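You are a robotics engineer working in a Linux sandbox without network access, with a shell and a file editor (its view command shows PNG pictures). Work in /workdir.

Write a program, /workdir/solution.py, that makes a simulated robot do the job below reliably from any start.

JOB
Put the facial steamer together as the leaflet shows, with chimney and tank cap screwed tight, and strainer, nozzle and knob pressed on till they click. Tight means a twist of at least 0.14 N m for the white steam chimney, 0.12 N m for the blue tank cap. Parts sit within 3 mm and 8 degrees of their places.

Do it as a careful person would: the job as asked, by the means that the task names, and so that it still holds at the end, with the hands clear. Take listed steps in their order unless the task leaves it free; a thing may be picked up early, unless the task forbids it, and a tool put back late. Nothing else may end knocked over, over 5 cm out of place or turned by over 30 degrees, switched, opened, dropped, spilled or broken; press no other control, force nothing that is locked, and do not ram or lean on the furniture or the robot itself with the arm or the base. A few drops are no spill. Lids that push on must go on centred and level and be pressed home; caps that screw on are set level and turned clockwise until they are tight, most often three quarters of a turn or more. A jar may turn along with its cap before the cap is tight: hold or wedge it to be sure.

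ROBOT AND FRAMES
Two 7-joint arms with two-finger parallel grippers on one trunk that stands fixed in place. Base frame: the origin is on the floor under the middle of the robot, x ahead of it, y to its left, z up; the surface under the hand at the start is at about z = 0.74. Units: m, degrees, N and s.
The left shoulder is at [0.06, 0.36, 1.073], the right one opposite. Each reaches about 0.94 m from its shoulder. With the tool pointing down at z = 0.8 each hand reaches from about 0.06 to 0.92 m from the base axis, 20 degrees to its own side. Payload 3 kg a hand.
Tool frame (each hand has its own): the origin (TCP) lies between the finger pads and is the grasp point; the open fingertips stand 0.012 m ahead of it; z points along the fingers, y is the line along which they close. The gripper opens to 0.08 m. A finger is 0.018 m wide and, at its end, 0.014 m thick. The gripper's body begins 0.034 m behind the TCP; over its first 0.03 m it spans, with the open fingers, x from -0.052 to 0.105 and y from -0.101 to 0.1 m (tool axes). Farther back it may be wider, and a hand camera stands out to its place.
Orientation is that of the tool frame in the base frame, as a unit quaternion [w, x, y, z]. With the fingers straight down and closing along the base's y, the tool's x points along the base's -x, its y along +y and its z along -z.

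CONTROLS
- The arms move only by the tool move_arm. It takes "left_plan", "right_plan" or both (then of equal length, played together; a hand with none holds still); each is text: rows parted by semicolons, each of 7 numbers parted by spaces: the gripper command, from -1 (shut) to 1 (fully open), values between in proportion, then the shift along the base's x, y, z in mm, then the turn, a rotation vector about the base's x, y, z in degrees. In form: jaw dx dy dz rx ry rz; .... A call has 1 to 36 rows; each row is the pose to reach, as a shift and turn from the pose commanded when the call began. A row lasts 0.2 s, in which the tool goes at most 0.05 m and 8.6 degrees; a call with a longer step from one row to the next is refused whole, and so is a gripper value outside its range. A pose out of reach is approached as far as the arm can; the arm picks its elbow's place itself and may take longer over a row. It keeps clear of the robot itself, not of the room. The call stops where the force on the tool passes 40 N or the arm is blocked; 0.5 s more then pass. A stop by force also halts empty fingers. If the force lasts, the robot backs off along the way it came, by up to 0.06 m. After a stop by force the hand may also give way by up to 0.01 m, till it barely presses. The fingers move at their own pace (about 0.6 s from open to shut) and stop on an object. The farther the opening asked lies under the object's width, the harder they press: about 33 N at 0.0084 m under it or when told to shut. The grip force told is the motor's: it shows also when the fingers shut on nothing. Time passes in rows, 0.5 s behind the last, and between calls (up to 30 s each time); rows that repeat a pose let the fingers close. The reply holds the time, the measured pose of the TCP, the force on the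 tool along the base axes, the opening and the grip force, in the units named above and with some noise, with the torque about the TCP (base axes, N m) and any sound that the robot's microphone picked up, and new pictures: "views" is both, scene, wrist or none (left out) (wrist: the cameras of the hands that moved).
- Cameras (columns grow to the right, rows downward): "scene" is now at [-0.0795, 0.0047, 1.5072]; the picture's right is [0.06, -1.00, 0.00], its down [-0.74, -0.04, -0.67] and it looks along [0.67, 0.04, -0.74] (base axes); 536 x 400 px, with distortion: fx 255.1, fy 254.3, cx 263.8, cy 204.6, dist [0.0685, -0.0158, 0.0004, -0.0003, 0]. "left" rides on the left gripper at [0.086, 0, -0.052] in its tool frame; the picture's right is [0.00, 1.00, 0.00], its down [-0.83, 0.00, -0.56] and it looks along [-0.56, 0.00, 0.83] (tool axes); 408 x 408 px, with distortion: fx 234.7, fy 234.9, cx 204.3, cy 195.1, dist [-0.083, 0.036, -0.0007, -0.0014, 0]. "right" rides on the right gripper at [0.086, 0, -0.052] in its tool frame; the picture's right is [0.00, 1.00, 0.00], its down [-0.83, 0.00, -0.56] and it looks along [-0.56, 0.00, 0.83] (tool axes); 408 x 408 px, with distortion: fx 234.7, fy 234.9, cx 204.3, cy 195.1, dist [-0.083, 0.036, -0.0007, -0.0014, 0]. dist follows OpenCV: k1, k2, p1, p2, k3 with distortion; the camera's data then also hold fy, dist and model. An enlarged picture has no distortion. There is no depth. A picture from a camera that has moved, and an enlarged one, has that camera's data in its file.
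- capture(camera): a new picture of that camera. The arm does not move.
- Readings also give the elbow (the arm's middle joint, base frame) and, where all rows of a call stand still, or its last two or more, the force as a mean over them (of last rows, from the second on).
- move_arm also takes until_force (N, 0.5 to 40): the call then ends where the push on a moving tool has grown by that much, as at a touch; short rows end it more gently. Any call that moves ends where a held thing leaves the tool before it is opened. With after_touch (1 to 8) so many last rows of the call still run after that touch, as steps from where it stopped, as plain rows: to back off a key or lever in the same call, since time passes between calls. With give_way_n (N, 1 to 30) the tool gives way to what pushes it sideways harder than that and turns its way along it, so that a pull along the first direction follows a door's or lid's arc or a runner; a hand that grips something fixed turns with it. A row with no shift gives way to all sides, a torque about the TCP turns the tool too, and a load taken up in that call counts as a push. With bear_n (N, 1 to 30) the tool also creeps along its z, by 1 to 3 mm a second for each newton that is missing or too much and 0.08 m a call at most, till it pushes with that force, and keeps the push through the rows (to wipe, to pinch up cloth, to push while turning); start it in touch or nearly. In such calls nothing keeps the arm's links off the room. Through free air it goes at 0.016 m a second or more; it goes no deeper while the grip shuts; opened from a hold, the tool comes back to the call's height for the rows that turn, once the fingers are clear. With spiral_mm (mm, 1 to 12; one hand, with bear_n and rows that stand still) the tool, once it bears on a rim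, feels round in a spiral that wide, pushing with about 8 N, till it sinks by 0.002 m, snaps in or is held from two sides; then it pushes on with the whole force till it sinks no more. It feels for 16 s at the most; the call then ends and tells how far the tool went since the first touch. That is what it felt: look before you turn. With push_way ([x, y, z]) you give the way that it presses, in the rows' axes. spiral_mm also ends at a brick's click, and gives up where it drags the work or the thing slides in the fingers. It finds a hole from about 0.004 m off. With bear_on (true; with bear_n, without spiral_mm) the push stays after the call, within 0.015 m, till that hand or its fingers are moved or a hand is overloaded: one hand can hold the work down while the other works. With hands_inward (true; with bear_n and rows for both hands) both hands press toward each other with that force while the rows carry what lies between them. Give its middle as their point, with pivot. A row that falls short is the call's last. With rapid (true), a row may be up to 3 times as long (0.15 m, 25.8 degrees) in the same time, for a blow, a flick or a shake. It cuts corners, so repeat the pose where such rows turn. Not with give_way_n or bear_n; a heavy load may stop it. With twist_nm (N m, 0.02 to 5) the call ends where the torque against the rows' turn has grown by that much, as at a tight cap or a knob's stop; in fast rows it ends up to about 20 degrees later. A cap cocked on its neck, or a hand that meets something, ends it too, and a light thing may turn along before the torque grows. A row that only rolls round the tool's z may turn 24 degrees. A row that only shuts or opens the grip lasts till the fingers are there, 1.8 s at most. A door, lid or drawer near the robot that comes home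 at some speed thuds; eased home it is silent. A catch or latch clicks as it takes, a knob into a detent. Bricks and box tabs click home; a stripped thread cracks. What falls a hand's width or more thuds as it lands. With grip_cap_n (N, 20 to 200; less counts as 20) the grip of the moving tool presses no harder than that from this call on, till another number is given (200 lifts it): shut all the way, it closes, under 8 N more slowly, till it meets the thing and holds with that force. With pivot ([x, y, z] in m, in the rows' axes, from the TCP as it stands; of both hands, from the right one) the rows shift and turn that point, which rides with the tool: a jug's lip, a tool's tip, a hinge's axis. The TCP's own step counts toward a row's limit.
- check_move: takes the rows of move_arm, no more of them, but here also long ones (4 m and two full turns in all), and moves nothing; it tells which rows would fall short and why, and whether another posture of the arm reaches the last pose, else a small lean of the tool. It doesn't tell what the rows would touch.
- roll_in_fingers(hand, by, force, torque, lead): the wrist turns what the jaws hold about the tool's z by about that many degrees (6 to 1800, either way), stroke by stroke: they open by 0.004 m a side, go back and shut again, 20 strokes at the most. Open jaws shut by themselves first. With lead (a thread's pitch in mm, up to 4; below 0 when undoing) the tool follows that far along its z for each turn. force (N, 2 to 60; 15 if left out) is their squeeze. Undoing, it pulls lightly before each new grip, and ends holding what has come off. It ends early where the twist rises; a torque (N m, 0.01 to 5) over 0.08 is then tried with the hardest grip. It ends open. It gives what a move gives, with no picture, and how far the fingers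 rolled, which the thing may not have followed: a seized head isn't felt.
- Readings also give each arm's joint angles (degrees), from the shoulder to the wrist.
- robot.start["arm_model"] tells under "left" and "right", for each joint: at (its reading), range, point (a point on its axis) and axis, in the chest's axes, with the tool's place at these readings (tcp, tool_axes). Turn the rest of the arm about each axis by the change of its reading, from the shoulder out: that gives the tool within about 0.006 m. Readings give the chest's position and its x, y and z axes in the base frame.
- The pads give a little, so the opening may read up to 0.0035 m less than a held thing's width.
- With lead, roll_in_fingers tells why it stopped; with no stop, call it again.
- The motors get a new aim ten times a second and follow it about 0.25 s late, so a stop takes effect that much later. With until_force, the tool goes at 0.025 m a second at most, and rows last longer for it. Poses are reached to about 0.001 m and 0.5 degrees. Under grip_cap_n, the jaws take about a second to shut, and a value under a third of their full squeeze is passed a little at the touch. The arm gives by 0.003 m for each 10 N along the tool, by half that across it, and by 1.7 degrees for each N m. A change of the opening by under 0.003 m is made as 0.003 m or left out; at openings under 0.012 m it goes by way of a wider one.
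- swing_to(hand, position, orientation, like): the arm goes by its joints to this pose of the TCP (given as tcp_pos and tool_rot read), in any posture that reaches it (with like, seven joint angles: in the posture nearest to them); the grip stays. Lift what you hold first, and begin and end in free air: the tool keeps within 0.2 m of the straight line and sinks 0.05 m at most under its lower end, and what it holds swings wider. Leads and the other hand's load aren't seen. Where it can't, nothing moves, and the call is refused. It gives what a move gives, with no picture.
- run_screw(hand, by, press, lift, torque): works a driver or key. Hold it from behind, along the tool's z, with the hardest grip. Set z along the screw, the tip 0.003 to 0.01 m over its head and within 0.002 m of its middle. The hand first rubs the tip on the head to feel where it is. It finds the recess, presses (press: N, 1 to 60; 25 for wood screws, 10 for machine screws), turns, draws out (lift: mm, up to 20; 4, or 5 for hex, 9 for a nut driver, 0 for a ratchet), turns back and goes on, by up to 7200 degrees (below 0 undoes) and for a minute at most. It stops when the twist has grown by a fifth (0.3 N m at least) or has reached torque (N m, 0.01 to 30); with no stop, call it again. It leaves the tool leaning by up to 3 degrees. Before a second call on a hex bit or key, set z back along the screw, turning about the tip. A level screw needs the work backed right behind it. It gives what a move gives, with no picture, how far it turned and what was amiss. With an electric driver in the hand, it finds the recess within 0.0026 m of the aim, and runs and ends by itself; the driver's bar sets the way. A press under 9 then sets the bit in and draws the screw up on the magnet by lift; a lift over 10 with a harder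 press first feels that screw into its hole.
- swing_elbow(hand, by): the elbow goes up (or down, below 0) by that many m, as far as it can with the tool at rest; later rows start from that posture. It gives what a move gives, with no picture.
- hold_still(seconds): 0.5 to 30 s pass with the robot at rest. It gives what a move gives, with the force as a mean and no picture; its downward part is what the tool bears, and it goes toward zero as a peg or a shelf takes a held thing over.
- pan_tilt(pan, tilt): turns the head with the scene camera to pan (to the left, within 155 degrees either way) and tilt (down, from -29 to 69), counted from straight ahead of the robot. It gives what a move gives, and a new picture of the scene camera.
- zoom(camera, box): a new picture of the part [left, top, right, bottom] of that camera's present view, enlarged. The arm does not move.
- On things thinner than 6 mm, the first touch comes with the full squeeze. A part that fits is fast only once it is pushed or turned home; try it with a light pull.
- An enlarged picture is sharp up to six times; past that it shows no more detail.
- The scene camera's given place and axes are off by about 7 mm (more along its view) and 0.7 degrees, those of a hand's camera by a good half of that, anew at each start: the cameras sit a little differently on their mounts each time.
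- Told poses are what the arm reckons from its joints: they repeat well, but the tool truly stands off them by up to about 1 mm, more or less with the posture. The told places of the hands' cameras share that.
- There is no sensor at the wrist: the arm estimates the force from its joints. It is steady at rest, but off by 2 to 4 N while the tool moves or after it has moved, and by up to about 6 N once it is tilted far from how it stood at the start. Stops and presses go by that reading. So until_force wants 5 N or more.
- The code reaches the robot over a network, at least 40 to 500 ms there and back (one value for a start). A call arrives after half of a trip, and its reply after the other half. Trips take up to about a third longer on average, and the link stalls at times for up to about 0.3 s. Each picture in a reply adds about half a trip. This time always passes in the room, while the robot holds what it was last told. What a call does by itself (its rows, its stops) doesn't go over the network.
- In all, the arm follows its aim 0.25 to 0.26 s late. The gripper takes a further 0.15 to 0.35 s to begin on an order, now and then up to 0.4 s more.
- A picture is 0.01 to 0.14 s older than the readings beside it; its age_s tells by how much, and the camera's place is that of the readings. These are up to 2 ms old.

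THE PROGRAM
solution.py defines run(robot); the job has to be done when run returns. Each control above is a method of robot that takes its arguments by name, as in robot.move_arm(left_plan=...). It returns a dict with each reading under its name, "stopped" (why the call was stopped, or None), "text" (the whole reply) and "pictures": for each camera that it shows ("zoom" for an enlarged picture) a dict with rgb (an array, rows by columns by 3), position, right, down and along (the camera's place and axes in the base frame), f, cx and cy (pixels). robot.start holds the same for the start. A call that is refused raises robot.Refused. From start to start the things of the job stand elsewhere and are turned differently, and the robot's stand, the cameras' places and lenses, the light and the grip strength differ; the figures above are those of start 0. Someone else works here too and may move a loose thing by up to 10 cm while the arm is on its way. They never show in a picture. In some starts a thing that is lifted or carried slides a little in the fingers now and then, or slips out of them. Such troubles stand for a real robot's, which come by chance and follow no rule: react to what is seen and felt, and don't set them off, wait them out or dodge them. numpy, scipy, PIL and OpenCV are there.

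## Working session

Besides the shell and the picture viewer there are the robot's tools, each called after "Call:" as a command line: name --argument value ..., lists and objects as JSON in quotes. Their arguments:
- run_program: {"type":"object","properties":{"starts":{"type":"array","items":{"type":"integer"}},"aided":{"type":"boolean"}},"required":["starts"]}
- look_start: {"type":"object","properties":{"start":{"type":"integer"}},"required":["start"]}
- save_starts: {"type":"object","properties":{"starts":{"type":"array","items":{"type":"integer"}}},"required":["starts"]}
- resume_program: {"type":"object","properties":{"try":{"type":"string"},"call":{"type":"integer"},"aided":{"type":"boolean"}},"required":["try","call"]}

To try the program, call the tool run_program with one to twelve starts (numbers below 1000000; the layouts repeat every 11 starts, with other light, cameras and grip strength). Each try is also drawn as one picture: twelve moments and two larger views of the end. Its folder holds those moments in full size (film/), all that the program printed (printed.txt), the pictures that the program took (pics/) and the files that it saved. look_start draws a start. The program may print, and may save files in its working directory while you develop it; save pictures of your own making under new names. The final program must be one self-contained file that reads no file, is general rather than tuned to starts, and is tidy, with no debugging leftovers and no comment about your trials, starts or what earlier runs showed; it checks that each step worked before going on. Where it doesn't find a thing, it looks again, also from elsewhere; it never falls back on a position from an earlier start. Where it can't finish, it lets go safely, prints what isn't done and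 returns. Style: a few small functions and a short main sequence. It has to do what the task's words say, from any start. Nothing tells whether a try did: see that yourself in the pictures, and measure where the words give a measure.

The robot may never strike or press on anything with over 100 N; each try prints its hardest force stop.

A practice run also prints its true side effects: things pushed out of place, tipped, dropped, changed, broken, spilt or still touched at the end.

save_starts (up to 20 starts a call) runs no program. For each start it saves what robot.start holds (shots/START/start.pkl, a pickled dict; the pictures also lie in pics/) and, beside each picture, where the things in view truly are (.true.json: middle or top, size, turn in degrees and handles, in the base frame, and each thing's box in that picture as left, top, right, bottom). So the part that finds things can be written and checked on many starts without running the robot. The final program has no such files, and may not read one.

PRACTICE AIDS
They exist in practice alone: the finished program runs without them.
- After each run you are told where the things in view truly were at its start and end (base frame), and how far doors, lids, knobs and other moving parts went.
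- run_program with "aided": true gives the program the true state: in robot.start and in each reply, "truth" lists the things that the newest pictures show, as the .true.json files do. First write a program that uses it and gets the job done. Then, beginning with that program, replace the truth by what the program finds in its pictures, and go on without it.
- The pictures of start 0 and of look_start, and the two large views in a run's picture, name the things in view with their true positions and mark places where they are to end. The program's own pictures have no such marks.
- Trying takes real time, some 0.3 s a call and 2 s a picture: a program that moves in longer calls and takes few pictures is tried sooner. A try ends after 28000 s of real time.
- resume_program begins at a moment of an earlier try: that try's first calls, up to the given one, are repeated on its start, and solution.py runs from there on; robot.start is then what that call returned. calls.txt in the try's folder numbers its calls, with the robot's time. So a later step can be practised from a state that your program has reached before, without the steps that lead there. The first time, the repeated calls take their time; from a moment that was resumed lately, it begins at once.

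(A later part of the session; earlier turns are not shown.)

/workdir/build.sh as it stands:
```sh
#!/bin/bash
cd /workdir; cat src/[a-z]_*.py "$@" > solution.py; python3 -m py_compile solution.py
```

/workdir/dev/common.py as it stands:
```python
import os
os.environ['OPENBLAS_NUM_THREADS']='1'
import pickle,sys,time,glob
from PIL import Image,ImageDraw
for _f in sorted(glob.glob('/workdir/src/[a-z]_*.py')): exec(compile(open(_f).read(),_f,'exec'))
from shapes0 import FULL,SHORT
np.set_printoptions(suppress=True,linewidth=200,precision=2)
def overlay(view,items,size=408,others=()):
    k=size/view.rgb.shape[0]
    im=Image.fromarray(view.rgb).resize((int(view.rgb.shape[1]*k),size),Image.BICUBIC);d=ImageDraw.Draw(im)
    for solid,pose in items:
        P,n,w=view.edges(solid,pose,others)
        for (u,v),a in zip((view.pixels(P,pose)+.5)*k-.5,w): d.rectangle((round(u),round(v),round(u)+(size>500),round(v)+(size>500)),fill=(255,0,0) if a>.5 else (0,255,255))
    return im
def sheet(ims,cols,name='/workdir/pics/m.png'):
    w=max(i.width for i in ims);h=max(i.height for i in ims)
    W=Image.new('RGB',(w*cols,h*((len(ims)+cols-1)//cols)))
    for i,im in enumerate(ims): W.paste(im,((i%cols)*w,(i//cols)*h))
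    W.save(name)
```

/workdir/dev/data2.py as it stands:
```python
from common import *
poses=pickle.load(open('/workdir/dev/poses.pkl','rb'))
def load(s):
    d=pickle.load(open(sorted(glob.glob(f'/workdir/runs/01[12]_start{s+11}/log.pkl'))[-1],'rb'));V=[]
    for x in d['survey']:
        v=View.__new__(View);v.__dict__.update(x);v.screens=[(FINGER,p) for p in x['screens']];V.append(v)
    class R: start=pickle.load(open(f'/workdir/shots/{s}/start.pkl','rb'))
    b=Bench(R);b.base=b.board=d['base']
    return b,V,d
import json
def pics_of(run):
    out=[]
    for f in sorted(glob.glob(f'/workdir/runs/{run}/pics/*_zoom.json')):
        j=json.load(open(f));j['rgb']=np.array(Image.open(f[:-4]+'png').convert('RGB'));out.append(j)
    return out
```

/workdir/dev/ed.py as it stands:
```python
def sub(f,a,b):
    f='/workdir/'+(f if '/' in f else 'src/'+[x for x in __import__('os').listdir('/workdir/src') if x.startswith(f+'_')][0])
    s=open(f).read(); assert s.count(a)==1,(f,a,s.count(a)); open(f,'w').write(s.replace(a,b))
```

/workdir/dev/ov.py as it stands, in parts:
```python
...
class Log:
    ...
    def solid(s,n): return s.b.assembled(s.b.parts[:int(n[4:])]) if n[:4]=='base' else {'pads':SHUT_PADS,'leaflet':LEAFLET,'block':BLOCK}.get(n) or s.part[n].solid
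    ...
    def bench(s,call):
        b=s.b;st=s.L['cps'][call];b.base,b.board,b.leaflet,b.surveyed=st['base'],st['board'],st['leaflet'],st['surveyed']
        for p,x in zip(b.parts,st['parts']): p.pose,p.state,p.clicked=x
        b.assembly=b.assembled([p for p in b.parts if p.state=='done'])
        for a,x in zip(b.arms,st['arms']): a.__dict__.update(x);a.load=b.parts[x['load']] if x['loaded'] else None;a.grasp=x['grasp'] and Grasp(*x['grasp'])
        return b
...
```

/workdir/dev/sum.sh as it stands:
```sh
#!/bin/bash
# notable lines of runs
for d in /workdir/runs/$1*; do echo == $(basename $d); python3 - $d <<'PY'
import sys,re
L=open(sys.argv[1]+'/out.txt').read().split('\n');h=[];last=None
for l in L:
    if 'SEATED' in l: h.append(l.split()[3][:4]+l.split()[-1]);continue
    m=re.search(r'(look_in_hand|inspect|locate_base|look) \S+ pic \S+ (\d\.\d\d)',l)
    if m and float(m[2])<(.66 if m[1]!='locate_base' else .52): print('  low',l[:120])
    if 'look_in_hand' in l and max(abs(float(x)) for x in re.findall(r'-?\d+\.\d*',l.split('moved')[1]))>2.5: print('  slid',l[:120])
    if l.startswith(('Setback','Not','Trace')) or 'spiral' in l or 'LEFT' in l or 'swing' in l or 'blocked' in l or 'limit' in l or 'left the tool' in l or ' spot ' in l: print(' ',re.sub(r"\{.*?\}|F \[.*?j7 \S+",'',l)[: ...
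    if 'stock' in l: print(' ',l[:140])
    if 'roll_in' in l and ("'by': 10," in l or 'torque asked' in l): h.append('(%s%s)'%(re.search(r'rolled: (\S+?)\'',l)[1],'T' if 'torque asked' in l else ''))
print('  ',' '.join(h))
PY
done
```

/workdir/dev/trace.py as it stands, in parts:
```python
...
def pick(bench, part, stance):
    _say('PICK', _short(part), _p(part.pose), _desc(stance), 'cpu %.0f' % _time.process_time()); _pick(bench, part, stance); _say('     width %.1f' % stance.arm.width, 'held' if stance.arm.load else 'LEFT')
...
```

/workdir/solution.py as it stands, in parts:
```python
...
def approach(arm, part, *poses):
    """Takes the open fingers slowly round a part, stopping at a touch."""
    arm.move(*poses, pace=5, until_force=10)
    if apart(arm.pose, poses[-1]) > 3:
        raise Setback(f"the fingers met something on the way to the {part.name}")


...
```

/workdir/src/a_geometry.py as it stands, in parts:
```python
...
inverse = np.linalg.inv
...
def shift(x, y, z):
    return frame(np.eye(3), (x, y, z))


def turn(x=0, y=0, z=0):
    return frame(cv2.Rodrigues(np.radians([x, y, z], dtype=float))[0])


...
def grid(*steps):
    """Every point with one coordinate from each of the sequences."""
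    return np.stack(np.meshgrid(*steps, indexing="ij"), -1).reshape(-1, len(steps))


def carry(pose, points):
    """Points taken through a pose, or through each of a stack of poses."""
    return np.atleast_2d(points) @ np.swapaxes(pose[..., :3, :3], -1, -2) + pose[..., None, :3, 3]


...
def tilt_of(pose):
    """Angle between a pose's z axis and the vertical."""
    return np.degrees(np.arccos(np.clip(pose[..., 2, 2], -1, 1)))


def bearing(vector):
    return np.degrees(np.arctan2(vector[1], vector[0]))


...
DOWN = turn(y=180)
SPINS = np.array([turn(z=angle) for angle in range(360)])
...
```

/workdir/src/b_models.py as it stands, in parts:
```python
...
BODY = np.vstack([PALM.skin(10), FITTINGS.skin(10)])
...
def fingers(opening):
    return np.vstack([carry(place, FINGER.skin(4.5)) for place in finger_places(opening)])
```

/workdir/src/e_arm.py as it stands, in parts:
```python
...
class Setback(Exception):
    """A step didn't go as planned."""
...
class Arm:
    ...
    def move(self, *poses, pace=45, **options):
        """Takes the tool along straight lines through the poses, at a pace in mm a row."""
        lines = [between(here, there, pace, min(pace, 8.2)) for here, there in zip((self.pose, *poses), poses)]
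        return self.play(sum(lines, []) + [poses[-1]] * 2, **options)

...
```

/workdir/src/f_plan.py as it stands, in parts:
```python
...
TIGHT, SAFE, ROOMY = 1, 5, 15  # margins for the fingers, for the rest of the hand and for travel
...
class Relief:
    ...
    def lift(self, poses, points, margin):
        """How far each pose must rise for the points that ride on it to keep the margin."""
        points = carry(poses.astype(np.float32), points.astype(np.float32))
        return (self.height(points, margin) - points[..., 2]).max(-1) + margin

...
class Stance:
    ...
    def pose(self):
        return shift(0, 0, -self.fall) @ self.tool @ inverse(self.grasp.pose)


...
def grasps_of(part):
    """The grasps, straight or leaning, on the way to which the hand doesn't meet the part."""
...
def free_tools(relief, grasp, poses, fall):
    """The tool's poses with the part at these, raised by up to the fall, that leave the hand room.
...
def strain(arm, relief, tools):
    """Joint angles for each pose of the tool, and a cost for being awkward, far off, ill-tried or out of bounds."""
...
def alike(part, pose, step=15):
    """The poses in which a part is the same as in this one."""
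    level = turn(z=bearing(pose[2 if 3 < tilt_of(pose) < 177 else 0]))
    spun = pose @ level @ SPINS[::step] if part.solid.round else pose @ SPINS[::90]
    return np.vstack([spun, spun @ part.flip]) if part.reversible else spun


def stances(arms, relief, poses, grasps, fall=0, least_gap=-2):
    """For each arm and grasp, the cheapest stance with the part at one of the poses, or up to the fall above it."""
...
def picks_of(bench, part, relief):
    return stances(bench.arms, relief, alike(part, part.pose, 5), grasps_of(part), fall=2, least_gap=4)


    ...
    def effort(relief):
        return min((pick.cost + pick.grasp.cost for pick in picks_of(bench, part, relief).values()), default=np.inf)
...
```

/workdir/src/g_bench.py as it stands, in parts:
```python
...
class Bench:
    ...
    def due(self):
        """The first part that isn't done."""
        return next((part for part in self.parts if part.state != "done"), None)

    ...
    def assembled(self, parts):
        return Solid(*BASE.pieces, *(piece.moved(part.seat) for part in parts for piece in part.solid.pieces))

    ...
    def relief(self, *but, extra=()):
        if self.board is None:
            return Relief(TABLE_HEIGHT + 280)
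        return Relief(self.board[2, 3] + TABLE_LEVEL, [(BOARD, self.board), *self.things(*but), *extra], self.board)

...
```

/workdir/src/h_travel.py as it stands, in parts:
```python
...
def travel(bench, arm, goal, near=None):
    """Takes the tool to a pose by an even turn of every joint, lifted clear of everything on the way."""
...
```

```bash
cd /workdir; dev/sum.sh 018
```

```text
== 018_start37
   49  117s    stock [685.4  10.  793. ] t0 yaw 0.3 [] cpu 125
  159  425s      width 68.2 LEFT
  slid 201  519s      fit 340 look_in_hand strainer pic [59] 0.79 moved [-0.4 -0.4 -3.2] [-0.3  0.2  0. ]
  256  690s       move_arm r  [641.5 -55.7 809.4]  stopped in row 3 (right hand): it sank and bears again, or is held from two sides []
  slid 289  774s      fit 387 look_in_hand vial pic [80] 0.79 moved [-0.6  0.4 -2.7] [ 0.   0.8 -0. ]
  low 304  810s      fit 397 look_in_hand hood pic [84] 0.55 moved [-0.9  1.3 -1. ] [ 1.4  0.  -0. ]
  low 304  810s      fit 398 look_in_hand hood pic [84] 0.57 moved [-1.2  1.2 -0.7] [ 1.5 -0.3  0. ]
  low 309  819s      fit 401 inspect hood pic [85] 0.62 moved [ 0.7  0.1 -0.2] [-0.2  0.2 -0. ]
   boil-2.3 filt2.2 ring-1.0 chim4.0 (42.0T) (10.0) (0.0T) chim-0.3 bask-0.3 ston1.3 nozz-0.1 tank0.4 stra3.0 cap4.0 (63.0T) (1.0T) cap-0.0 knob1.4 cup0.8 vial-0.3 hood-0.2
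== 018_start40
   60  208s    stock [638.8 -91.1 794.1] t0 yaw 0.4 [('basket', 'hemmed')] cpu 167
   69  246s PUT basket spot [435.  -65.  741.1] t0 r lean-11 z33 w35 tilt11 gap12 fall0 cost0.1 tool [432.9 -64.9 774.1]
  157  500s       move_arm l  [544.3 -67.6 859. ]  stopped in row 6 (left hand): the held thing left the tool []
  Setback: it slipped out of the fingers
  193  573s    stock [639.4 -90.5 793.6] t0 yaw -0.2 [] cpu 225
  263  768s PUT strainer spot [462.1   7.9 751.3] t84 r lean62 z17 w34 tilt6 gap12 fall0 cost0.0 tool [451.   19.4 762.8]
  278  820s       move_arm r  [ 666.4 -150.4  876.4]   []
  326  981s      width 44.5 LEFT
  352 1032s       move_arm r  [ 597.9 -213.1  852.8]  stopped in row 5 (right hand): the held thing left the tool []
  Setback: it slipped out of the fingers
  388 1102s    stock [639.6 -90.2 793.7] t0 yaw -0.2 [] cpu 300
   boil0.7 filt0.7 ring1.2 chim4.4 (42.0T) (0.0T) chim-0.1 bask1.5 ston0.9 nozz1.4 tank0.6 stra1.0 cap4.1 (63.0T) (1.0T) cap0.0 knob1.5 cup-0.4 vial-0.0 hood-0.2
== 018_start42
   83  307s    stock [688.7 162.3 793.4] t0 yaw -0.2 [] cpu 217
  128  435s      width 57.8 LEFT
  175  609s       move_arm l  [706.2 208.1 901.3]  stopped in row 3 (left hand): it sank and bears again, or is held from two sides []
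  low 214  707s      fit 614 look tank pic 69 0.61 [ 651.7 -236.8  746.5] t10 moved 1.5
  low 216  711s      fit 616 look tank pic 70 0.62 [ 652.1 -237.6  745.9] t10 moved 1.0
  slid 221  726s      fit 617 look_in_hand tank pic [71] 0.73 moved [0.3 1.4 0.3] [-3.2  0.1 -0.1]
  slid 221  726s      fit 618 look_in_hand tank pic [71] 0.70 moved [0.4 1.8 0.3] [-4.2  0.1  0. ]
  229  748s      width 34.7 LEFT
  slid 239  790s      fit 632 look_in_hand strainer pic [76] 0.79 moved [-0.5  0.3 -2.6] [0.1 0.1 0.1]
  239  790s PUT strainer spot [487.9  12.1 750.7] t84 l lean-84 z34 w27 tilt0 gap12 fall0 cost0.0 tool [511.3 -11.1 763.7]
  low 341 1107s      fit 686 look_in_hand vial pic [100] 0.65 moved [-1.1 -0.2 -2.3] [ 0.   0.4 -0. ]
  slid 341 1107s      fit 687 look_in_hand vial pic [100] 0.75 moved [ 0.9  0.1 -3.1] [0.  3.2 0. ]
   boil0.6 filt1.9 ring-1.7 chim4.1 (41.0T) (10.0) (1.0T) chim0.4 bask1.2 ston1.0 nozz1.1 tank0.4 stra1.0 cap4.1 (63.0T) (0.0T) cap0.2 knob0.7 cup0.6 vial-0.3 hood-0.8
== 018_start43
   45   85s    stock [636.6   8.8 792.3] t0 yaw 0.1 [] cpu 99
  154  417s      width 68.3 LEFT
  low 168  446s      fit 273 inspect nozzle pic [48] 0.51 moved [ 2.  -0.1  4.7] [0.5 5.  0. ]
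  Setback: the pink steam nozzle is not on its seat
  208  526s    stock [636.3   8.9 792.5] t0 yaw 0.3 [] cpu 173
  low 215  555s      fit 316 inspect nozzle pic [68] 0.47 moved [-0.5  0.9  3.1] [-3.8 -4.8 -0. ]
  low 217  563s      fit 320 look nozzle pic 69 0.44 [662.9  55.5 874. ] t21 moved 6.9
  Setback: the pink steam nozzle is not where it was
  363  969s    stock [636.1  10.2 791.4] t0 yaw -0.2 [] cpu 282
  low 370  991s      fit 725 inspect nozzle pic [137] 0.48 moved [1.3 0.6 6.9] [-0.6  3.4 -0. ]
  411 1094s PUT strainer spot [432.9 -12.1 749.5] t84 r lean-83 z34 w27 tilt1 gap12 fall0 cost0.0 tool [455.9  11.1 760. ]
  426 1126s       move_arm r  [662.8 -51.8 875.9]  stopped in row 3 (right hand): it sank and bears again, or is held from two sides []
  527 1423s PUT hood spot [367.   -0.  761.2] t68 l lean108 z10 w51 tilt43 gap12 fall0 cost0.7 tool [374.5  -1.  768.2]
   boil0.9 filt1.2 ring-0.3 chim4.9 (42.0T) (0.0T) chim0.1 bask0.1 ston1.0 nozzinf nozzinf nozzinf nozz1.0 tank1.0 stra0.8 cap4.0 (63.0T) (1.0T) cap-0.1 knob1.3 cup0.8 vial0.6 hood0.4
== 018_start46
   73  253s    stock [636.7  59.6 793.8] t0 yaw -0.3 [('knob', 'hemmed')] cpu 157
   82  287s PUT knob spot [ 370.  -140.   740.8] t0 l lean1 z16 w28 tilt1 gap12 fall0 cost0.0 tool [ 369.9 -140.5  756.3]
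  172  562s       move_arm r  [514.  228.8 858.6]  stopped in row 6 (right hand): the held thing left the tool []
  Setback: it slipped out of the fingers
  208  635s    stock [637.1  59.8 793.8] t0 yaw -0.1 [] cpu 210
  240  743s      width 68.0 LEFT
  248  762s       move_arm r  [493.1 137.7 825.5]  stopped in row 5 (right hand): the held thing left the tool []
  Setback: it slipped out of the fingers
  284  834s    stock [637.1  59.6 793.8] t0 yaw -0.0 [] cpu 252
  289  868s      width 67.6 LEFT
  low 318  941s      fit 620 look_in_hand tank pic [102] 0.65 moved [-0.   0.3 -0.2] [-0.7  0.1  0.1]
  382 1153s       move_arm l  [ 370.2 -139.3  754.5]  stopped in row 8 (left hand): the force on the tool passed its limit at 40 N (the readings are from after the stop) []
  436 1303s PUT hood spot [367.   -0.  762.7] t68 l lean108 z9 w51 tilt43 gap12 fall0 cost0.7 tool [374.5  -0.7 768.9]
   boil0.0 filt1.6 ring0.1 chim4.0 (41.0T) (0.0T) chim0.3 bask0.3 ston0.2 nozz0.6 tank0.2 stra0.3 cap4.3 (63.0T) (1.0T) cap0.0 knob1.3 cup1.1 vial2.0 hood0.1
== 018_start47
  163  470s    stock [636.4 -39.  792.8] t0 yaw 0.2 [] cpu 242
  215  604s PUT chimney spot [401.9 131.9 773.6] t100 l lean111 z12 w62 tilt18 gap12 fall0 cost0.1 tool [412.4 139.6 778.4]
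  407 1112s       move_arm r  [740.2 -63.8 930.8]  stopped in row 4 (right hand): the held thing left the tool []
  Setback: it slipped out of the fingers
  448 1219s    stock [636.  -38.6 792.5] t0 yaw 0.3 [] cpu 355
  Setback: no grasp reaches the rose oil vial
  489 1319s    stock [635.9 -38.5 792.5] t0 yaw 0.3 [] cpu 383
  Setback: no grasp reaches the rose oil vial
  545 1484s    stock [636.  -38.6 792.5] t0 yaw 0.2 [] cpu 426
  Setback: no grasp reaches the rose oil vial
  603 1666s    stock [635.9 -38.3 792.5] t0 yaw 0.3 [] cpu 466
  Setback: no grasp reaches the rose oil vial
  668 1854s    stock [636.  -38.5 792.5] t0 yaw 0.3 [] cpu 508
  Setback: no grasp reaches the rose oil vial
  727 2010s    stock [635.9 -38.4 792.5] t0 yaw 0.2 [] cpu 545
  Setback: no grasp reaches the rose oil vial
  783 2168s    stock [636.  -38.6 792.5] t0 yaw 0.3 [] cpu 576
  Setback: no grasp reaches the rose oil vial
  840 2332s    stock [635.9 -38.4 792.6] t0 yaw 0.3 [] cpu 613
  Setback: no grasp reaches the rose oil vial
  Not done: rose oil vial, flared face hood
   boil0.5 filt1.2 ring0.1 chim4.3 (42.0T) (0.0T) chim0.3 bask0.6 ston0.4 nozz1.3 tank0.6 stra0.4 cap4.1 (63.0T) (0.0T) cap0.2 knob1.3 cup0.6
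```

View /workdir/runs/018_start47/film.png

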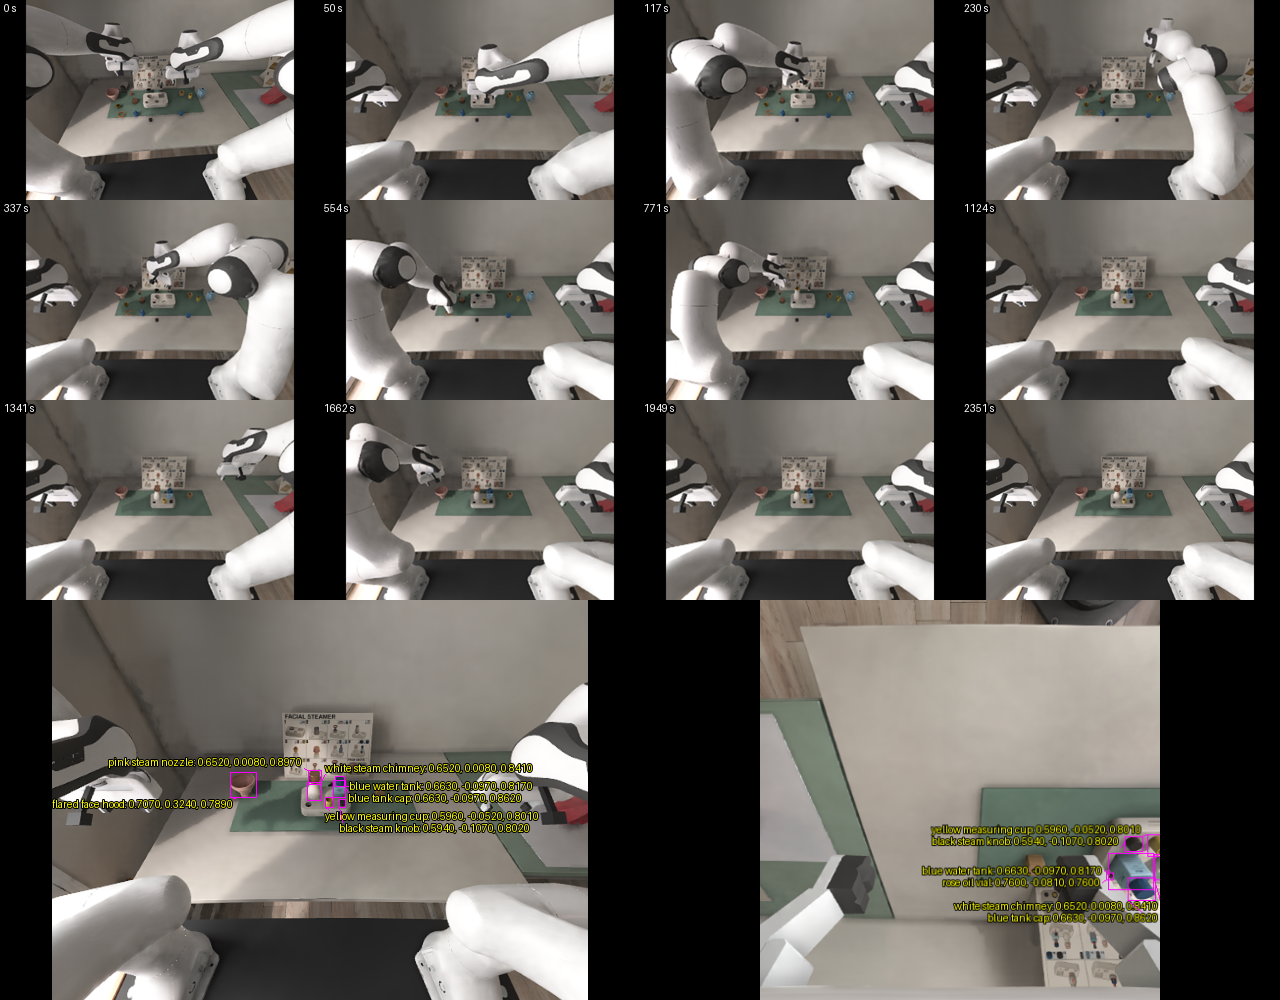

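```bash
cd /workdir && grep -n -E "^ ?(37[0-9]|38[0-9]) " runs/018_start46/out.txt | cut -c1-260; echo; grep -E "^ ?(15[0-9]|16[0-9]|20[89]|21[0-9]|36[0-9]|37[0-9]|38[0-9]|39[0-9]) " runs/018_start43/out.txt | cut -c1-220; echo;  grep -E "^ ?(39[5-9]|40[0-9]|44[0-9]) " runs/018_start47/out.txt | cut -c1-220
```

```text
193:370 1104s       roll_in_fingers r {'by': 90, 'force': 30, 'torque': 0.144, 'lead': 3} [664.2   3.3 871. ] F [-0.9, 0.1, 2.8] T 0.09 w 54.3 j7 -12.2 the twist at the wrist rose to the torque asked for ['fingers rolled: 63.0', 'strokes: 3']
194:372 1121s       roll_in_fingers r {'by': 10, 'force': 30, 'torque': 0.24, 'lead': 3} [663.2   2.3 870.6] F [-0.7, -0.6, 2.2] T 0.03 w 54.3 j7 -83.8 the twist at the wrist rose to the torque asked for ['fingers rolled: 1.0', 'strokes: 2']
195:376 1126s      fit 646 locate_base base9 pic [114] 0.71 moved [-0.2  0.2 -0.4] [-0.3 -0.1 -0. ]
196:376 1126s      fit 647 inspect cap pic [114] 0.77 moved [ 0.2 -0.5  0. ] [ 0.6 -0.2  0. ]
197:376 1126s SEATED cap height 0.0
198:376 1126s PICK knob [ 370.  -138.1  740.9] t0 l lean-12 z13 w28 tilt12 gap12 fall1 cost0.8 cpu 281
199:379 1146s      fit 651 look knob pic 115 0.88 [ 370.1 -140.   741. ] t0 moved 1.9
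200:381 1150s      fit 653 look knob pic 116 0.86 [ 370.1 -140.5  741. ] t0 moved 0.5
201:382 1153s       move_arm l {'until_force': 10} [ 370.2 -139.3  754.5] F [-1.7, -0.2, -0.3] T 0.12 w 43.3 j7 15.5 stopped in row 8 (left hand): the force on the tool passed its limit at 40 N (the readings are from after the stop) []
202:384 1157s      width 27.0 held
203:386 1161s      fit 654 look_in_hand knob pic [117] 0.78 moved [ 0.3 -0.2 -1.1] [ 0.   0.7 -0. ]
204:386 1161s      fit 655 locate_base base10 pic [117] 0.62 moved [ 0.6 -1.8  0.9] [-0.4 -0.1 -1.1]
205:386 1161s PUT knob seat [593.3  -8.9 795.9] t0 l lean-13 z14 w28 tilt13 gap12 fall0 cost1.6 tool [592.3  -8.6 809.9]
206:387 1165s       move_arm l {'until_force': 8} [593.1  -8.8 809.3] F [0.4, 0.6, -0.5] T 0.01 w 27.0 j7 43.2 stopped in row 8 (left hand): TOUCH []

151  402s      fit 258 locate_base base5 pic [43] 0.85 moved [-0.  -0.1 -0.1] [0.4 0.  0. ]
151  402s      fit 259 inspect stone pic [43] 0.87 moved [-0.6 -0.2  1. ] [-0.   0.1  0. ]
151  402s SEATED stone height 1.0
151  402s PICK nozzle [581.  364.1 776.7] t164 l lean-120 z4 w52 tilt47 gap12 fall0 cost1.3 cpu 151
153  414s      fit 263 look nozzle pic 44 0.85 [579.9 361.6 748. ] t0 moved 82.6
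154  417s      width 68.3 LEFT
154  417s PICK nozzle [579.9 361.6 748. ] t0 l lean-0 z28 w44 tilt0 gap12 fall0 cost0.3 cpu 156
156  424s      fit 267 look nozzle pic 45 0.90 [579.9 360.5 747.9] t0 moved 1.1
158  428s      fit 269 look nozzle pic 46 0.87 [580.3 360.4 748. ] t0 moved 0.4
161  434s      width 42.6 held
163  438s      fit 270 look_in_hand nozzle pic [47] 0.85 moved [ 0.1 -0.5  0.2] [0.5 0.1 0. ]
163  438s      fit 271 locate_base base6 pic [47] 0.86 moved [-0.  -0.5  0.2] [ 0.3  0.1 -0. ]
163  438s PUT nozzle seat [652.4  57.  880.6] t0 l lean-0 z28 w44 tilt0 gap12 fall0 cost0.0 tool [652.4  57.4 908.4]
164  441s       move_arm l {'until_force': 8} [652.3  57.2 907.5] F [0.1, 0.2, 0.4] T 0.11 w 42.6 j7 -48.8 stopped in row 12 (left hand): TOUCH []
168  446s      fit 272 locate_base base6 pic [48] 0.84 moved [ 0.2  0.1 -0.2] [0.2 0.  0. ]
168  446s      fit 273 inspect nozzle pic [48] 0.51 moved [ 2.  -0.1  4.7] [0.5 5.  0. ]
208  526s      fit 278 locate_base base6 pic [65] 0.72 moved [ 0.6 -2.   0. ] [-0.2 -0.1  0.2]
208  526s    stock [636.3   8.9 792.5] t0 yaw 0.3 [] cpu 173
210  538s      fit 311 locate_base base6 pic [66] 0.92 moved [-0.8  1.2  0.1] [ 0.1  0.2 -0.2]
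210  538s      fit 312 inspect nozzle pic [66] 0.74 moved [2.7 0.7 5.9] [-2.3  6.4 -0. ]
212  542s      fit 313 locate_base base6 pic [67] 0.94 moved [ 0.5 -0.9  0.1] [0.1 0.1 0.2]
212  542s      fit 314 inspect nozzle pic [67] 0.73 moved [2.9 0.7 5.5] [-0.4  7.7  0. ]
215  555s      fit 315 locate_base base6 pic [68] 0.88 moved [-1.   1.   1.2] [-0.   0.4 -0.3]
215  555s      fit 316 inspect nozzle pic [68] 0.47 moved [-0.5  0.9  3.1] [-3.8 -4.8 -0. ]
215  555s SEATED nozzle height inf
215  555s PICK nozzle [657.1  58.4 876.5] t14 r lean-0 z32 w44 tilt14 gap12 fall0 cost0.3 cpu 179
217  563s      fit 320 look nozzle pic 69 0.44 [662.9  55.5 874. ] t21 moved 6.9
217  563s BEARINGS
363  969s    found nozzle 2  [ 826. -181.  763.] t99 0.01 | [ 859. -250.  763.] t99 0.00 
363  969s    stock [636.1  10.2 791.4] t0 yaw -0.2 [] cpu 282
365  974s      fit 720 locate_base base6 pic [135] 0.92 moved [-0.3 -0.4  1.1] [0.1 0.2 0.3]
365  974s      fit 721 inspect nozzle pic [135] 0.75 moved [2.6 0.7 6. ] [-2.5  6.4 -0. ]
367  978s      fit 722 locate_base base6 pic [136] 0.96 moved [ 0.2 -0.5  0.5] [0.  0.1 0.1]
367  978s      fit 723 inspect nozzle pic [136] 0.72 moved [2.9 0.6 5.9] [-0.3  7.2  0. ]
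370  991s      fit 724 locate_base base6 pic [137] 0.90 moved [-1.   0.6  0.9] [-0.1  0.4 -0.3]
370  991s      fit 725 inspect nozzle pic [137] 0.48 moved [1.3 0.6 6.9] [-0.6  3.4 -0. ]
370  991s SEATED nozzle height inf
370  991s PICK nozzle [651.6  56.6 883.4] t11 r lean-0 z28 w44 tilt11 gap12 fall0 cost0.2 cpu 289
372  999s      fit 729 look nozzle pic 138 0.87 [651.3  56.9 884.3] t12 moved 0.9
374 1003s      fit 731 look nozzle pic 139 0.87 [651.8  56.9 884.3] t11 moved 0.4
377 1009s      width 43.2 held
379 1011s      fit 732 look_in_hand nozzle pic [140] 0.82 moved [ 0.   0.1 -0.4] [ 0.2 -0.  -0. ]
379 1011s      fit 733 locate_base base6 pic [140] 0.85 moved [0.9 0.5 0.3] [-0.1  0.5 -0.1]
379 1011s PUT nozzle seat [651.9  57.5 881.4] t0 r lean-0 z28 w44 tilt1 gap12 fall1 cost0.2 tool [652.1  57.5 910.5]
380 1015s       move_arm r {'until_force': 8} [653.2  57.4 908.7] F [0.4, 0.3, 1.5] T -0.04 w 43.2 j7 88.6 stopped in row 12 (right hand): TOUCH []
384 1019s      fit 734 locate_base base6 pic [141] 0.85 moved [ 0.1 -0.1 -0.3] [-0.3  0.4  0. ]
384 1019s      fit 735 inspect nozzle pic [141] 0.87 moved [ 0.3 -0.4  1. ] [-0.5 -0.3  0. ]
384 1019s SEATED nozzle height 1.0
386 1024s      fit 736 locate_base base6 pic [142] 0.87 moved [ 0.3  0.3 -0.1] [-0.2  0.3 -0. ]
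387 1028s       move_arm r {'until_force': 30} [652.2  57.6 926.9] F [0.4, 0.0, 3.8] T -0.01 w 0.0 j7 88.0 stopped in row 15 (right hand): TOUCH ['heard: snap']
388 1030s PICK tank [ 777.1 -250.6  747.5] t0 r lean-0 z66 w50 tilt0 gap12 fall0 cost0.4 cpu 294
390 1035s      fit 740 look tank pic 143 0.76 [ 778.9 -249.5  748.6] t0 moved 2.4
392 1038s      fit 742 look tank pic 144 0.76 [ 779.1 -249.3  748.7] t0 moved 0.4
395 1044s      width 49.9 held
397 1051s      fit 743 look_in_hand tank pic [145] 0.71 moved [ 0.3 -0.1 -0. ] [-0.5 -0.3 -0. ]
397 1051s      fit 744 look_in_hand tank pic [145] 0.71 moved [ 0.3 -0.1 -0. ] [-0.5 -0.3 -0. ]
397 1051s      fit 745 locate_base base7 pic [145] 0.73 moved [ 2.5  0.7 -0.5] [ 0.2 -0.1  0.1]
397 1051s PUT tank seat [663.8 -46.8 772.8] t0 r lean-0 z66 w50 tilt1 gap12 fall0 cost0.0 tool [663.4 -47.  838.8]
398 1056s       move_arm r {'until_force': 8} [663.5 -47.2 839.7] F [-0.1, 0.7, 1.1] T 0.04 w 49.9 j7 -42.0 stopped in row 12 (right hand): TOUCH []

395 1091s       move_arm r {'until_force': 8} [595.7 -51.8 814.3] F [-0.3, 1.4, -1.3] T 0.09 w 31.7 j7 32.6 stopped in row 10 (right hand): TOUCH []
399 1096s      fit 793 locate_base base11 pic [129] 0.80 moved [-0.3 -0.  -0.8] [0.1 0.1 0. ]
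399 1096s      fit 794 inspect cup pic [129] 0.88 moved [-0.2 -0.3  0.6] [-0.1 -0.   0. ]
399 1096s SEATED cup height 0.6
399 1096s PICK vial [ 780.  -103.5  747.7] t0 r lean-24 z53 w17 tilt24 gap12 fall0 cost2.2 cpu 318
401 1102s      fit 798 look vial pic 130 0.83 [ 781.1 -104.5  747.8] t0 moved 1.5
403 1105s      fit 800 look vial pic 131 0.81 [ 780.9 -105.   748.1] t0 moved 0.6
406 1110s      width 16.2 held
407 1112s       move_arm r {} [740.2 -63.8 930.8] F [0.5, 2.4, -2.3] T 0.27 w 0.0 j7 -16.7 stopped in row 4 (right hand): the held thing left the tool []
407 1112s BEARINGS
443 1176s      fit 801 locate_base base12 pic [146] 0.65 moved [-0.4  0.4  0.5] [ 0.1  0.5 -0. ]
443 1176s    found vial 15  [759. -80. 758.] t90 0.17 | [759. -82. 759.] t90 0.12 
443 1176s    found vial 15  [759. -80. 758.] t90 0.17 | [759. -82. 759.] t90 0.12 
448 1219s    found vial 2  [760. -80. 758.] t90 0.26 | [771. -95. 758.] t90 0.13 
448 1219s    stock [636.  -38.6 792.5] t0 yaw 0.3 [] cpu 355
448 1219s BEARINGS
```

```bash
cd /workdir && cat dev/ov.py dev/mc1.py dev/ed.py
```

```text
# ov.py RUN fit-index...   overlays of logged fits
from data2 import *
class Log:
    def __init__(s,run):
        s.dir=glob.glob(f'/workdir/runs/{run}*')[0];s.L=pickle.load(open(s.dir+'/log.pkl','rb'));s.files=sorted(glob.glob(s.dir+'/pics/*_zoom.json'),key=lambda f:int(os.path.basename(f).split('_')[0]));s.fits=s.L['fits']
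        class R: start=s.L['start']
        s.b=Bench(R);s.part={(p.name.split()[-1] if 'boiler' not in p.name else 'boiler'):p for p in s.b.parts}
    def view(s,i):
        f=s.files[i];j=json.load(open(f));j['rgb']=np.array(Image.open(f[:-4]+'png').convert('RGB'));v=View(j)
        if i in s.L['views']: v.camera,sc,v.white=s.L['views'][i];v.screens=[(FINGER,p) for p in sc]
        return v
    def solid(s,n): return s.b.assembled(s.b.parts[:int(n[4:])]) if n[:4]=='base' else {'pads':SHUT_PADS,'leaflet':LEAFLET,'block':BLOCK}.get(n) or s.part[n].solid
    def others(s,f): return [(s.solid(n),p) for n,p in f['others']]
    def bench(s,call):
        b=s.b;st=s.L['cps'][call];b.base,b.board,b.leaflet,b.surveyed=st['base'],st['board'],st['leaflet'],st['surveyed']
        for p,x in zip(b.parts,st['parts']): p.pose,p.state,p.clicked=x
        b.assembly=b.assembled([p for p in b.parts if p.state=='done'])
        for a,x in zip(b.arms,st['arms']): a.__dict__.update(x);a.load=b.parts[x['load']] if x['loaded'] else None;a.grasp=x['grasp'] and Grasp(*x['grasp'])
        return b
if __name__=='__main__':
    ims=[]
    for a in sys.argv[1:]:
        if '_' in a: G=Log(a);continue
        if a[0]=='p': ims.append(Image.fromarray(G.view(int(a[1:])).rgb));continue
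        f=G.fits[int(a)]
        for i in f['views'][:3]:
            im=overlay(G.view(i),[(G.solid(f['name']),f['pose'])],408,G.others(f));ImageDraw.Draw(im).text((3,3),'%s %s %s %.2f'%(a,f['by'],f['name'],f['share']),fill=(255,255,0));ims.append(im)
    sheet(ims,min(4,len(ims)))
from mc import *
for a in sys.argv[1:]:
    L,k,t,s=map(int,a.split(','));print(trial(L,k,t,s,s>=1000)[1],flush=True)
def sub(f,a,b):
    f='/workdir/'+(f if '/' in f else 'src/'+[x for x in __import__('os').listdir('/workdir/src') if x.startswith(f+'_')][0])
    s=open(f).read(); assert s.count(a)==1,(f,a,s.count(a)); open(f,'w').write(s.replace(a,b))
```

```bash
cd /workdir/dev && cat mc.py; cat > t47.py <<'E'
from ov import *
G=Log('018_start47'); print(sorted(G.L['cps'])[-10:])
b=G.bench(448); v=G.part['vial']; print(v.pose.round(2)); print(b.leaflet.round(2), b.base.round(1))
r=b.relief(v)
print(len(picks_of(b,v,r)))
for g in grasps_of(v):
    o=free_tools(r,g,alike(v,v.pose,5),2)
    if o: print(g.pose[:3,3].round(), g.width, g.cost, [(round(180-tilt_of(x[0])),x[2],round(x[3],1)) for x in o][:6])
E
python3 t47.py; python3 ov.py 018_start47 p162 p163 018_start46 p115 p116
```

```text
# mc.py seed mode count : parts dropped at random
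from tp import *
def place(b,p,rng,tilt,near):
    g=b.ground();r=b.relief(p)
    for _ in range(3000):
        xy=carry(b.base,rng.uniform((-170,-200,0),(150,200,0)) if near else rng.uniform((-380,-500,0),(150,500,0)))
        pose=g.rest(p.solid,turn(z=rng.uniform(0,360))@turn(y=tilt),xy)[0];P=carry(pose,p.solid.skin(3))
        h=r.height(P)
        if np.ptp(g.height(P))<1 and (h-g.height(P)).max()<1 and P[:,2].min()<800: return pose
def trial(L,k,tilt,seed,near):
    rng=np.random.default_rng(seed);b=bench_of(L)
    for q in b.parts[:k]: b.finish(q)
    p=b.parts[k];p.pose=place(b,p,rng,tilt,near);at=carry(inverse(b.base),p.middle)[0].round();row=[];t0=time.time();ok=False
    for n in range(6):
        choice=next_pick(b,p)
        if not choice: row.append('NONE');break
        q,a=choice;arm=a.arm
        _,c,ok=best_route(b,q,{(arm,a.grasp):Stance(arm,a.grasp,arm.pose,0,0,0,arm.joints)},q is p)
        row.append('%s%s l%d/%d/%d %s>%s/%d'%('' if q is p else SHORT[q.name]+' ',arm.side[0],round(lean(a.grasp)),a.grasp.pose[2,3],a.grasp.width,desc(a),desc(c),tilt_of(c.pose)));q.pose=c.pose if abs(tilt_of(c.pose)-106)>.5 else b.ground().rest(q.solid,steadied(q,c.pose),carry(c.pose,q.solid.middle))[0]
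        if ok: break
    return ok,'%s %s %s %s %s %s %s %.0fs: %s'%('ok ' if ok else 'BAD',L,k,tilt,seed,SHORT[p.name],at,time.time()-t0,' | '.join(row))
if __name__=='__main__':
    s0,near=int(sys.argv[1]),int(sys.argv[2])
    for s in range(s0,s0+int(sys.argv[3])):
      for k in range(14):
        p=make_parts()[k]
        for tilt in sorted({0,180,p.lying}) if near else sorted({180,p.lying}):
            seed=s*1000+k*10+tilt%7
            print(trial(seed%11,k,tilt,seed,near)[1],flush=True)
[399, 406, 448, 489, 545, 603, 668, 727, 783, 840]
[[  -0.     -0.78   -0.63  777.51]
 [  -0.     -0.63    0.78 -102.46]
 [  -1.      0.     -0.    758.49]
 [   0.      0.      0.      1.  ]]
[[  0.5    0.02  -0.87 823.73]
 [ -0.01   1.     0.01 -50.39]
 [  0.87   0.     0.5  742.99]
 [  0.     0.     0.     1.  ]] [[  1.   -0.    0.  636. ]
 [  0.    1.    0.  -38.6]
 [  0.    0.    1.  792.5]
 [  0.    0.    0.    1. ]]
0
```

View /workdir/pics/m.png

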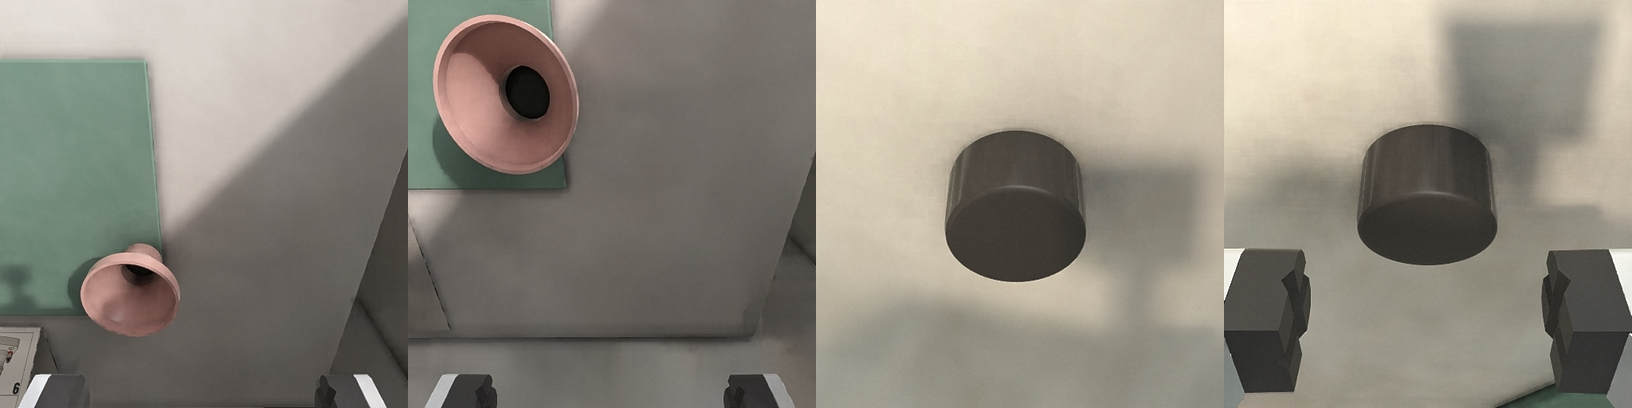

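```bash
cd /workdir/dev && python3 - <<'E'
from ed import sub
sub('f','''def picks_of(bench, part, relief):
    return stances(bench.arms, relief, alike(part, part.pose, 5), grasps_of(part), fall=2, least_gap=4)
''','''def picks_of(bench, part, relief, moved=np.eye(4)):
    return stances(bench.arms, relief, alike(part, moved @ part.pose, 5), grasps_of(part), fall=2, least_gap=4)


def least_cost(picks):
    return min((pick.cost + pick.grasp.cost for pick in picks.values()), default=np.inf)
''')
sub('f','''    def effort(relief):
        return min((pick.cost + pick.grasp.cost for pick in picks_of(bench, part, relief).values()), default=np.inf)
    if part.pose is None''','''    if part.pose is None''')
sub('f','''    later = effort(bench.relief(part, *earlier, extra=[(bench.assembled(earlier), bench.base)]))
    return later > 8 and later > effort(bench.relief(part, *earlier)) + 5
''','''    now, later = (least_cost(picks_of(bench, part, bench.relief(part, *earlier, extra=extra)))
                  for extra in ([], [(bench.assembled(earlier), bench.base)]))
    return later > max(8, now + 5)


def shoves(bench, part):
    """Ways to push a part along the ground with the shut fingers: the cost, the arm, its joints, its pose and its stroke."""
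    relief, crowded, skin = bench.relief(part), bench.relief(), carry(part.pose, part.solid.skin(3))
    leans = np.array([spin @ turn(*lean) @ DOWN for spin in SPINS[::15] for lean in grid((-8, 0, 8), range(-36, 37, 12))])
    for heading, run in grid(range(0, 360, 30), (100, 50)):
        way, steps = shift(*part.middle) @ turn(z=heading), np.outer(range(0, run + 1, 10), SPINS[heading, :3, 0])
        strokes, (behind, _, foot) = np.array([shift(*step) for step in steps]), carry(inverse(way), skin).min(0)
        if relief.lift(strokes[:-2], skin, TIGHT).max() > 4:
            continue
        tools = np.vstack([shift(*start) @ leans for start in carry(way, grid([behind - 20], (0, -12, 12), [foot + 17]))])
        for stroke, ground in zip(strokes, [crowded] + [relief] * len(strokes)):
            tools = tools[ground.lift(stroke @ tools, BODY, SAFE) < 0]
            tools = tools[ground.lift(stroke @ tools, fingers(0), TIGHT) < 0]
        outlook = min(least_cost(picks_of(bench, part, relief, strokes[-3])), 15) - run / 25 if len(tools) else np.inf
        for arm in bench.arms if len(tools) else ():
            joints, costs = strain(arm, relief, tools)
            costs += outlook + (180 - tilt_of(tools)) / 30 + abs(carry(inverse(way), tools[:, :3, 3])[:, 1]) / 10
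            yield costs.min(), arm, joints[costs.argmin()], tools[costs.argmin()], strokes[-1]
''')
sub('j','''def stand_over(''','''def shove(bench, part):
    """Pushes a part that no grasp reaches out into the open, if there is a way."""
    cost, *best = min(shoves(bench, part), key=lambda option: option[0], default=[np.inf])
    if cost < np.inf:
        arm, joints, tool, stroke = best
        arm.opening = 0
        travel(bench, arm, shift(0, 0, 40) @ tool, joints)
        approach(arm, part, tool)
        arm.move(stroke @ tool, pace=5, until_force=8)
        arm.move(shift(0, 0, 120) @ arm.pose, pace=10)


def stand_over(''')
sub('j','''    due.pose, due.missed = None, True
    raise Setback(f"no grasp''','''    if due.missed:
        shove(bench, due)
    due.pose, due.missed = None, True
    raise Setback(f"no grasp''')
E
cd .. && ./build.sh && cd dev && head -20 data2.py && cat > t47.py <<'E'
from ov import *
import time
G=Log('018_start47')
b=G.bench(448); v=G.part['vial']; t=time.time()
for c,arm,j,tool,st in sorted(shoves(b,v),key=lambda o:o[0]): print(round(c,1),arm.side,tool[:3,3].round(),round(180-tilt_of(tool)),round(bearing(tool[:,0])),st[:3,3].round())
print(time.time()-t)
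E
python3 t47.py
```

```text
from common import *
poses=pickle.load(open('/workdir/dev/poses.pkl','rb'))
def load(s):
    d=pickle.load(open(sorted(glob.glob(f'/workdir/runs/01[12]_start{s+11}/log.pkl'))[-1],'rb'));V=[]
    for x in d['survey']:
        v=View.__new__(View);v.__dict__.update(x);v.screens=[(FINGER,p) for p in x['screens']];V.append(v)
    class R: start=pickle.load(open(f'/workdir/shots/{s}/start.pkl','rb'))
    b=Bench(R);b.base=b.board=d['base']
    return b,V,d
import json
def pics_of(run):
    out=[]
    for f in sorted(glob.glob(f'/workdir/runs/{run}/pics/*_zoom.json')):
        j=json.load(open(f));j['rgb']=np.array(Image.open(f[:-4]+'png').convert('RGB'));out.append(j)
    return out
inf left [ 760. -129.  764.] 37 153 [ 0. 50.  0.]
inf right [ 760. -129.  764.] 37 153 [ 0. 50.  0.]
2.7724671363830566
```

```bash
cd /workdir/dev && cat > t47b.py <<'E'
from ov import *
import time
G=Log('018_start47')
b=G.bench(448); v=G.part['vial']; r=b.relief(v)
leans=np.array([spin@turn(*l)@DOWN for spin in SPINS[::6] for l in grid(range(-18,19,6),range(-60,61,6))])
F=fingers(0)
for y in (-30,-50,-70,-90,-110,-130,-150):
  row=[]
  for x in (725,740,755,770,785,800):
    T=shift(x,y,746.5+20)@leans
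    T=T[r.lift(T,F,TIGHT)<0]
    out=[]
    for m in (TIGHT,SAFE):
        T=T[r.lift(T,BODY,m)<0] if len(T) else T
        n=0
        if len(T):
            for a in b.arms: a.ill_tried=[]; n+=np.isfinite(strain(a,r,T)[1]).sum()
        out.append('%d(%d)'%(len(T),n))
    row.append('/'.join(out))
  print(y,*['%-16s'%s for s in row],flush=True)
E
python3 t47b.py
```

```text
-30 111(56)/17(9)    187(81)/48(25)   251(53)/74(6)    302(24)/90(2)    274(36)/76(9)    146(21)/39(8)   
-50 80(47)/11(5)     162(67)/35(14)   246(78)/64(6)    290(52)/70(5)    254(46)/88(34)   142(31)/36(11)  
-70 33(13)/3(1)      134(52)/32(7)    228(110)/50(9)   277(113)/56(22)  214(49)/50(24)   148(48)/27(11)  
-90 6(4)/0(0)        199(120)/28(14)  303(213)/57(42)  239(128)/19(14)  177(48)/25(9)    149(50)/19(6)   
-110 20(14)/3(1)      286(225)/61(42)  336(254)/71(54)  270(178)/31(26)  226(102)/33(17)  184(63)/26(7)   
-130 282(235)/95(74)  495(411)/182(138) 449(341)/167(118) 407(295)/116(94) 344(272)/104(90) 238(147)/65(41) 
-150 846(779)/431(391) 812(700)/420(356) 703(577)/361(289) 648(509)/276(227) 470(423)/224(214) 313(303)/132(132)
```

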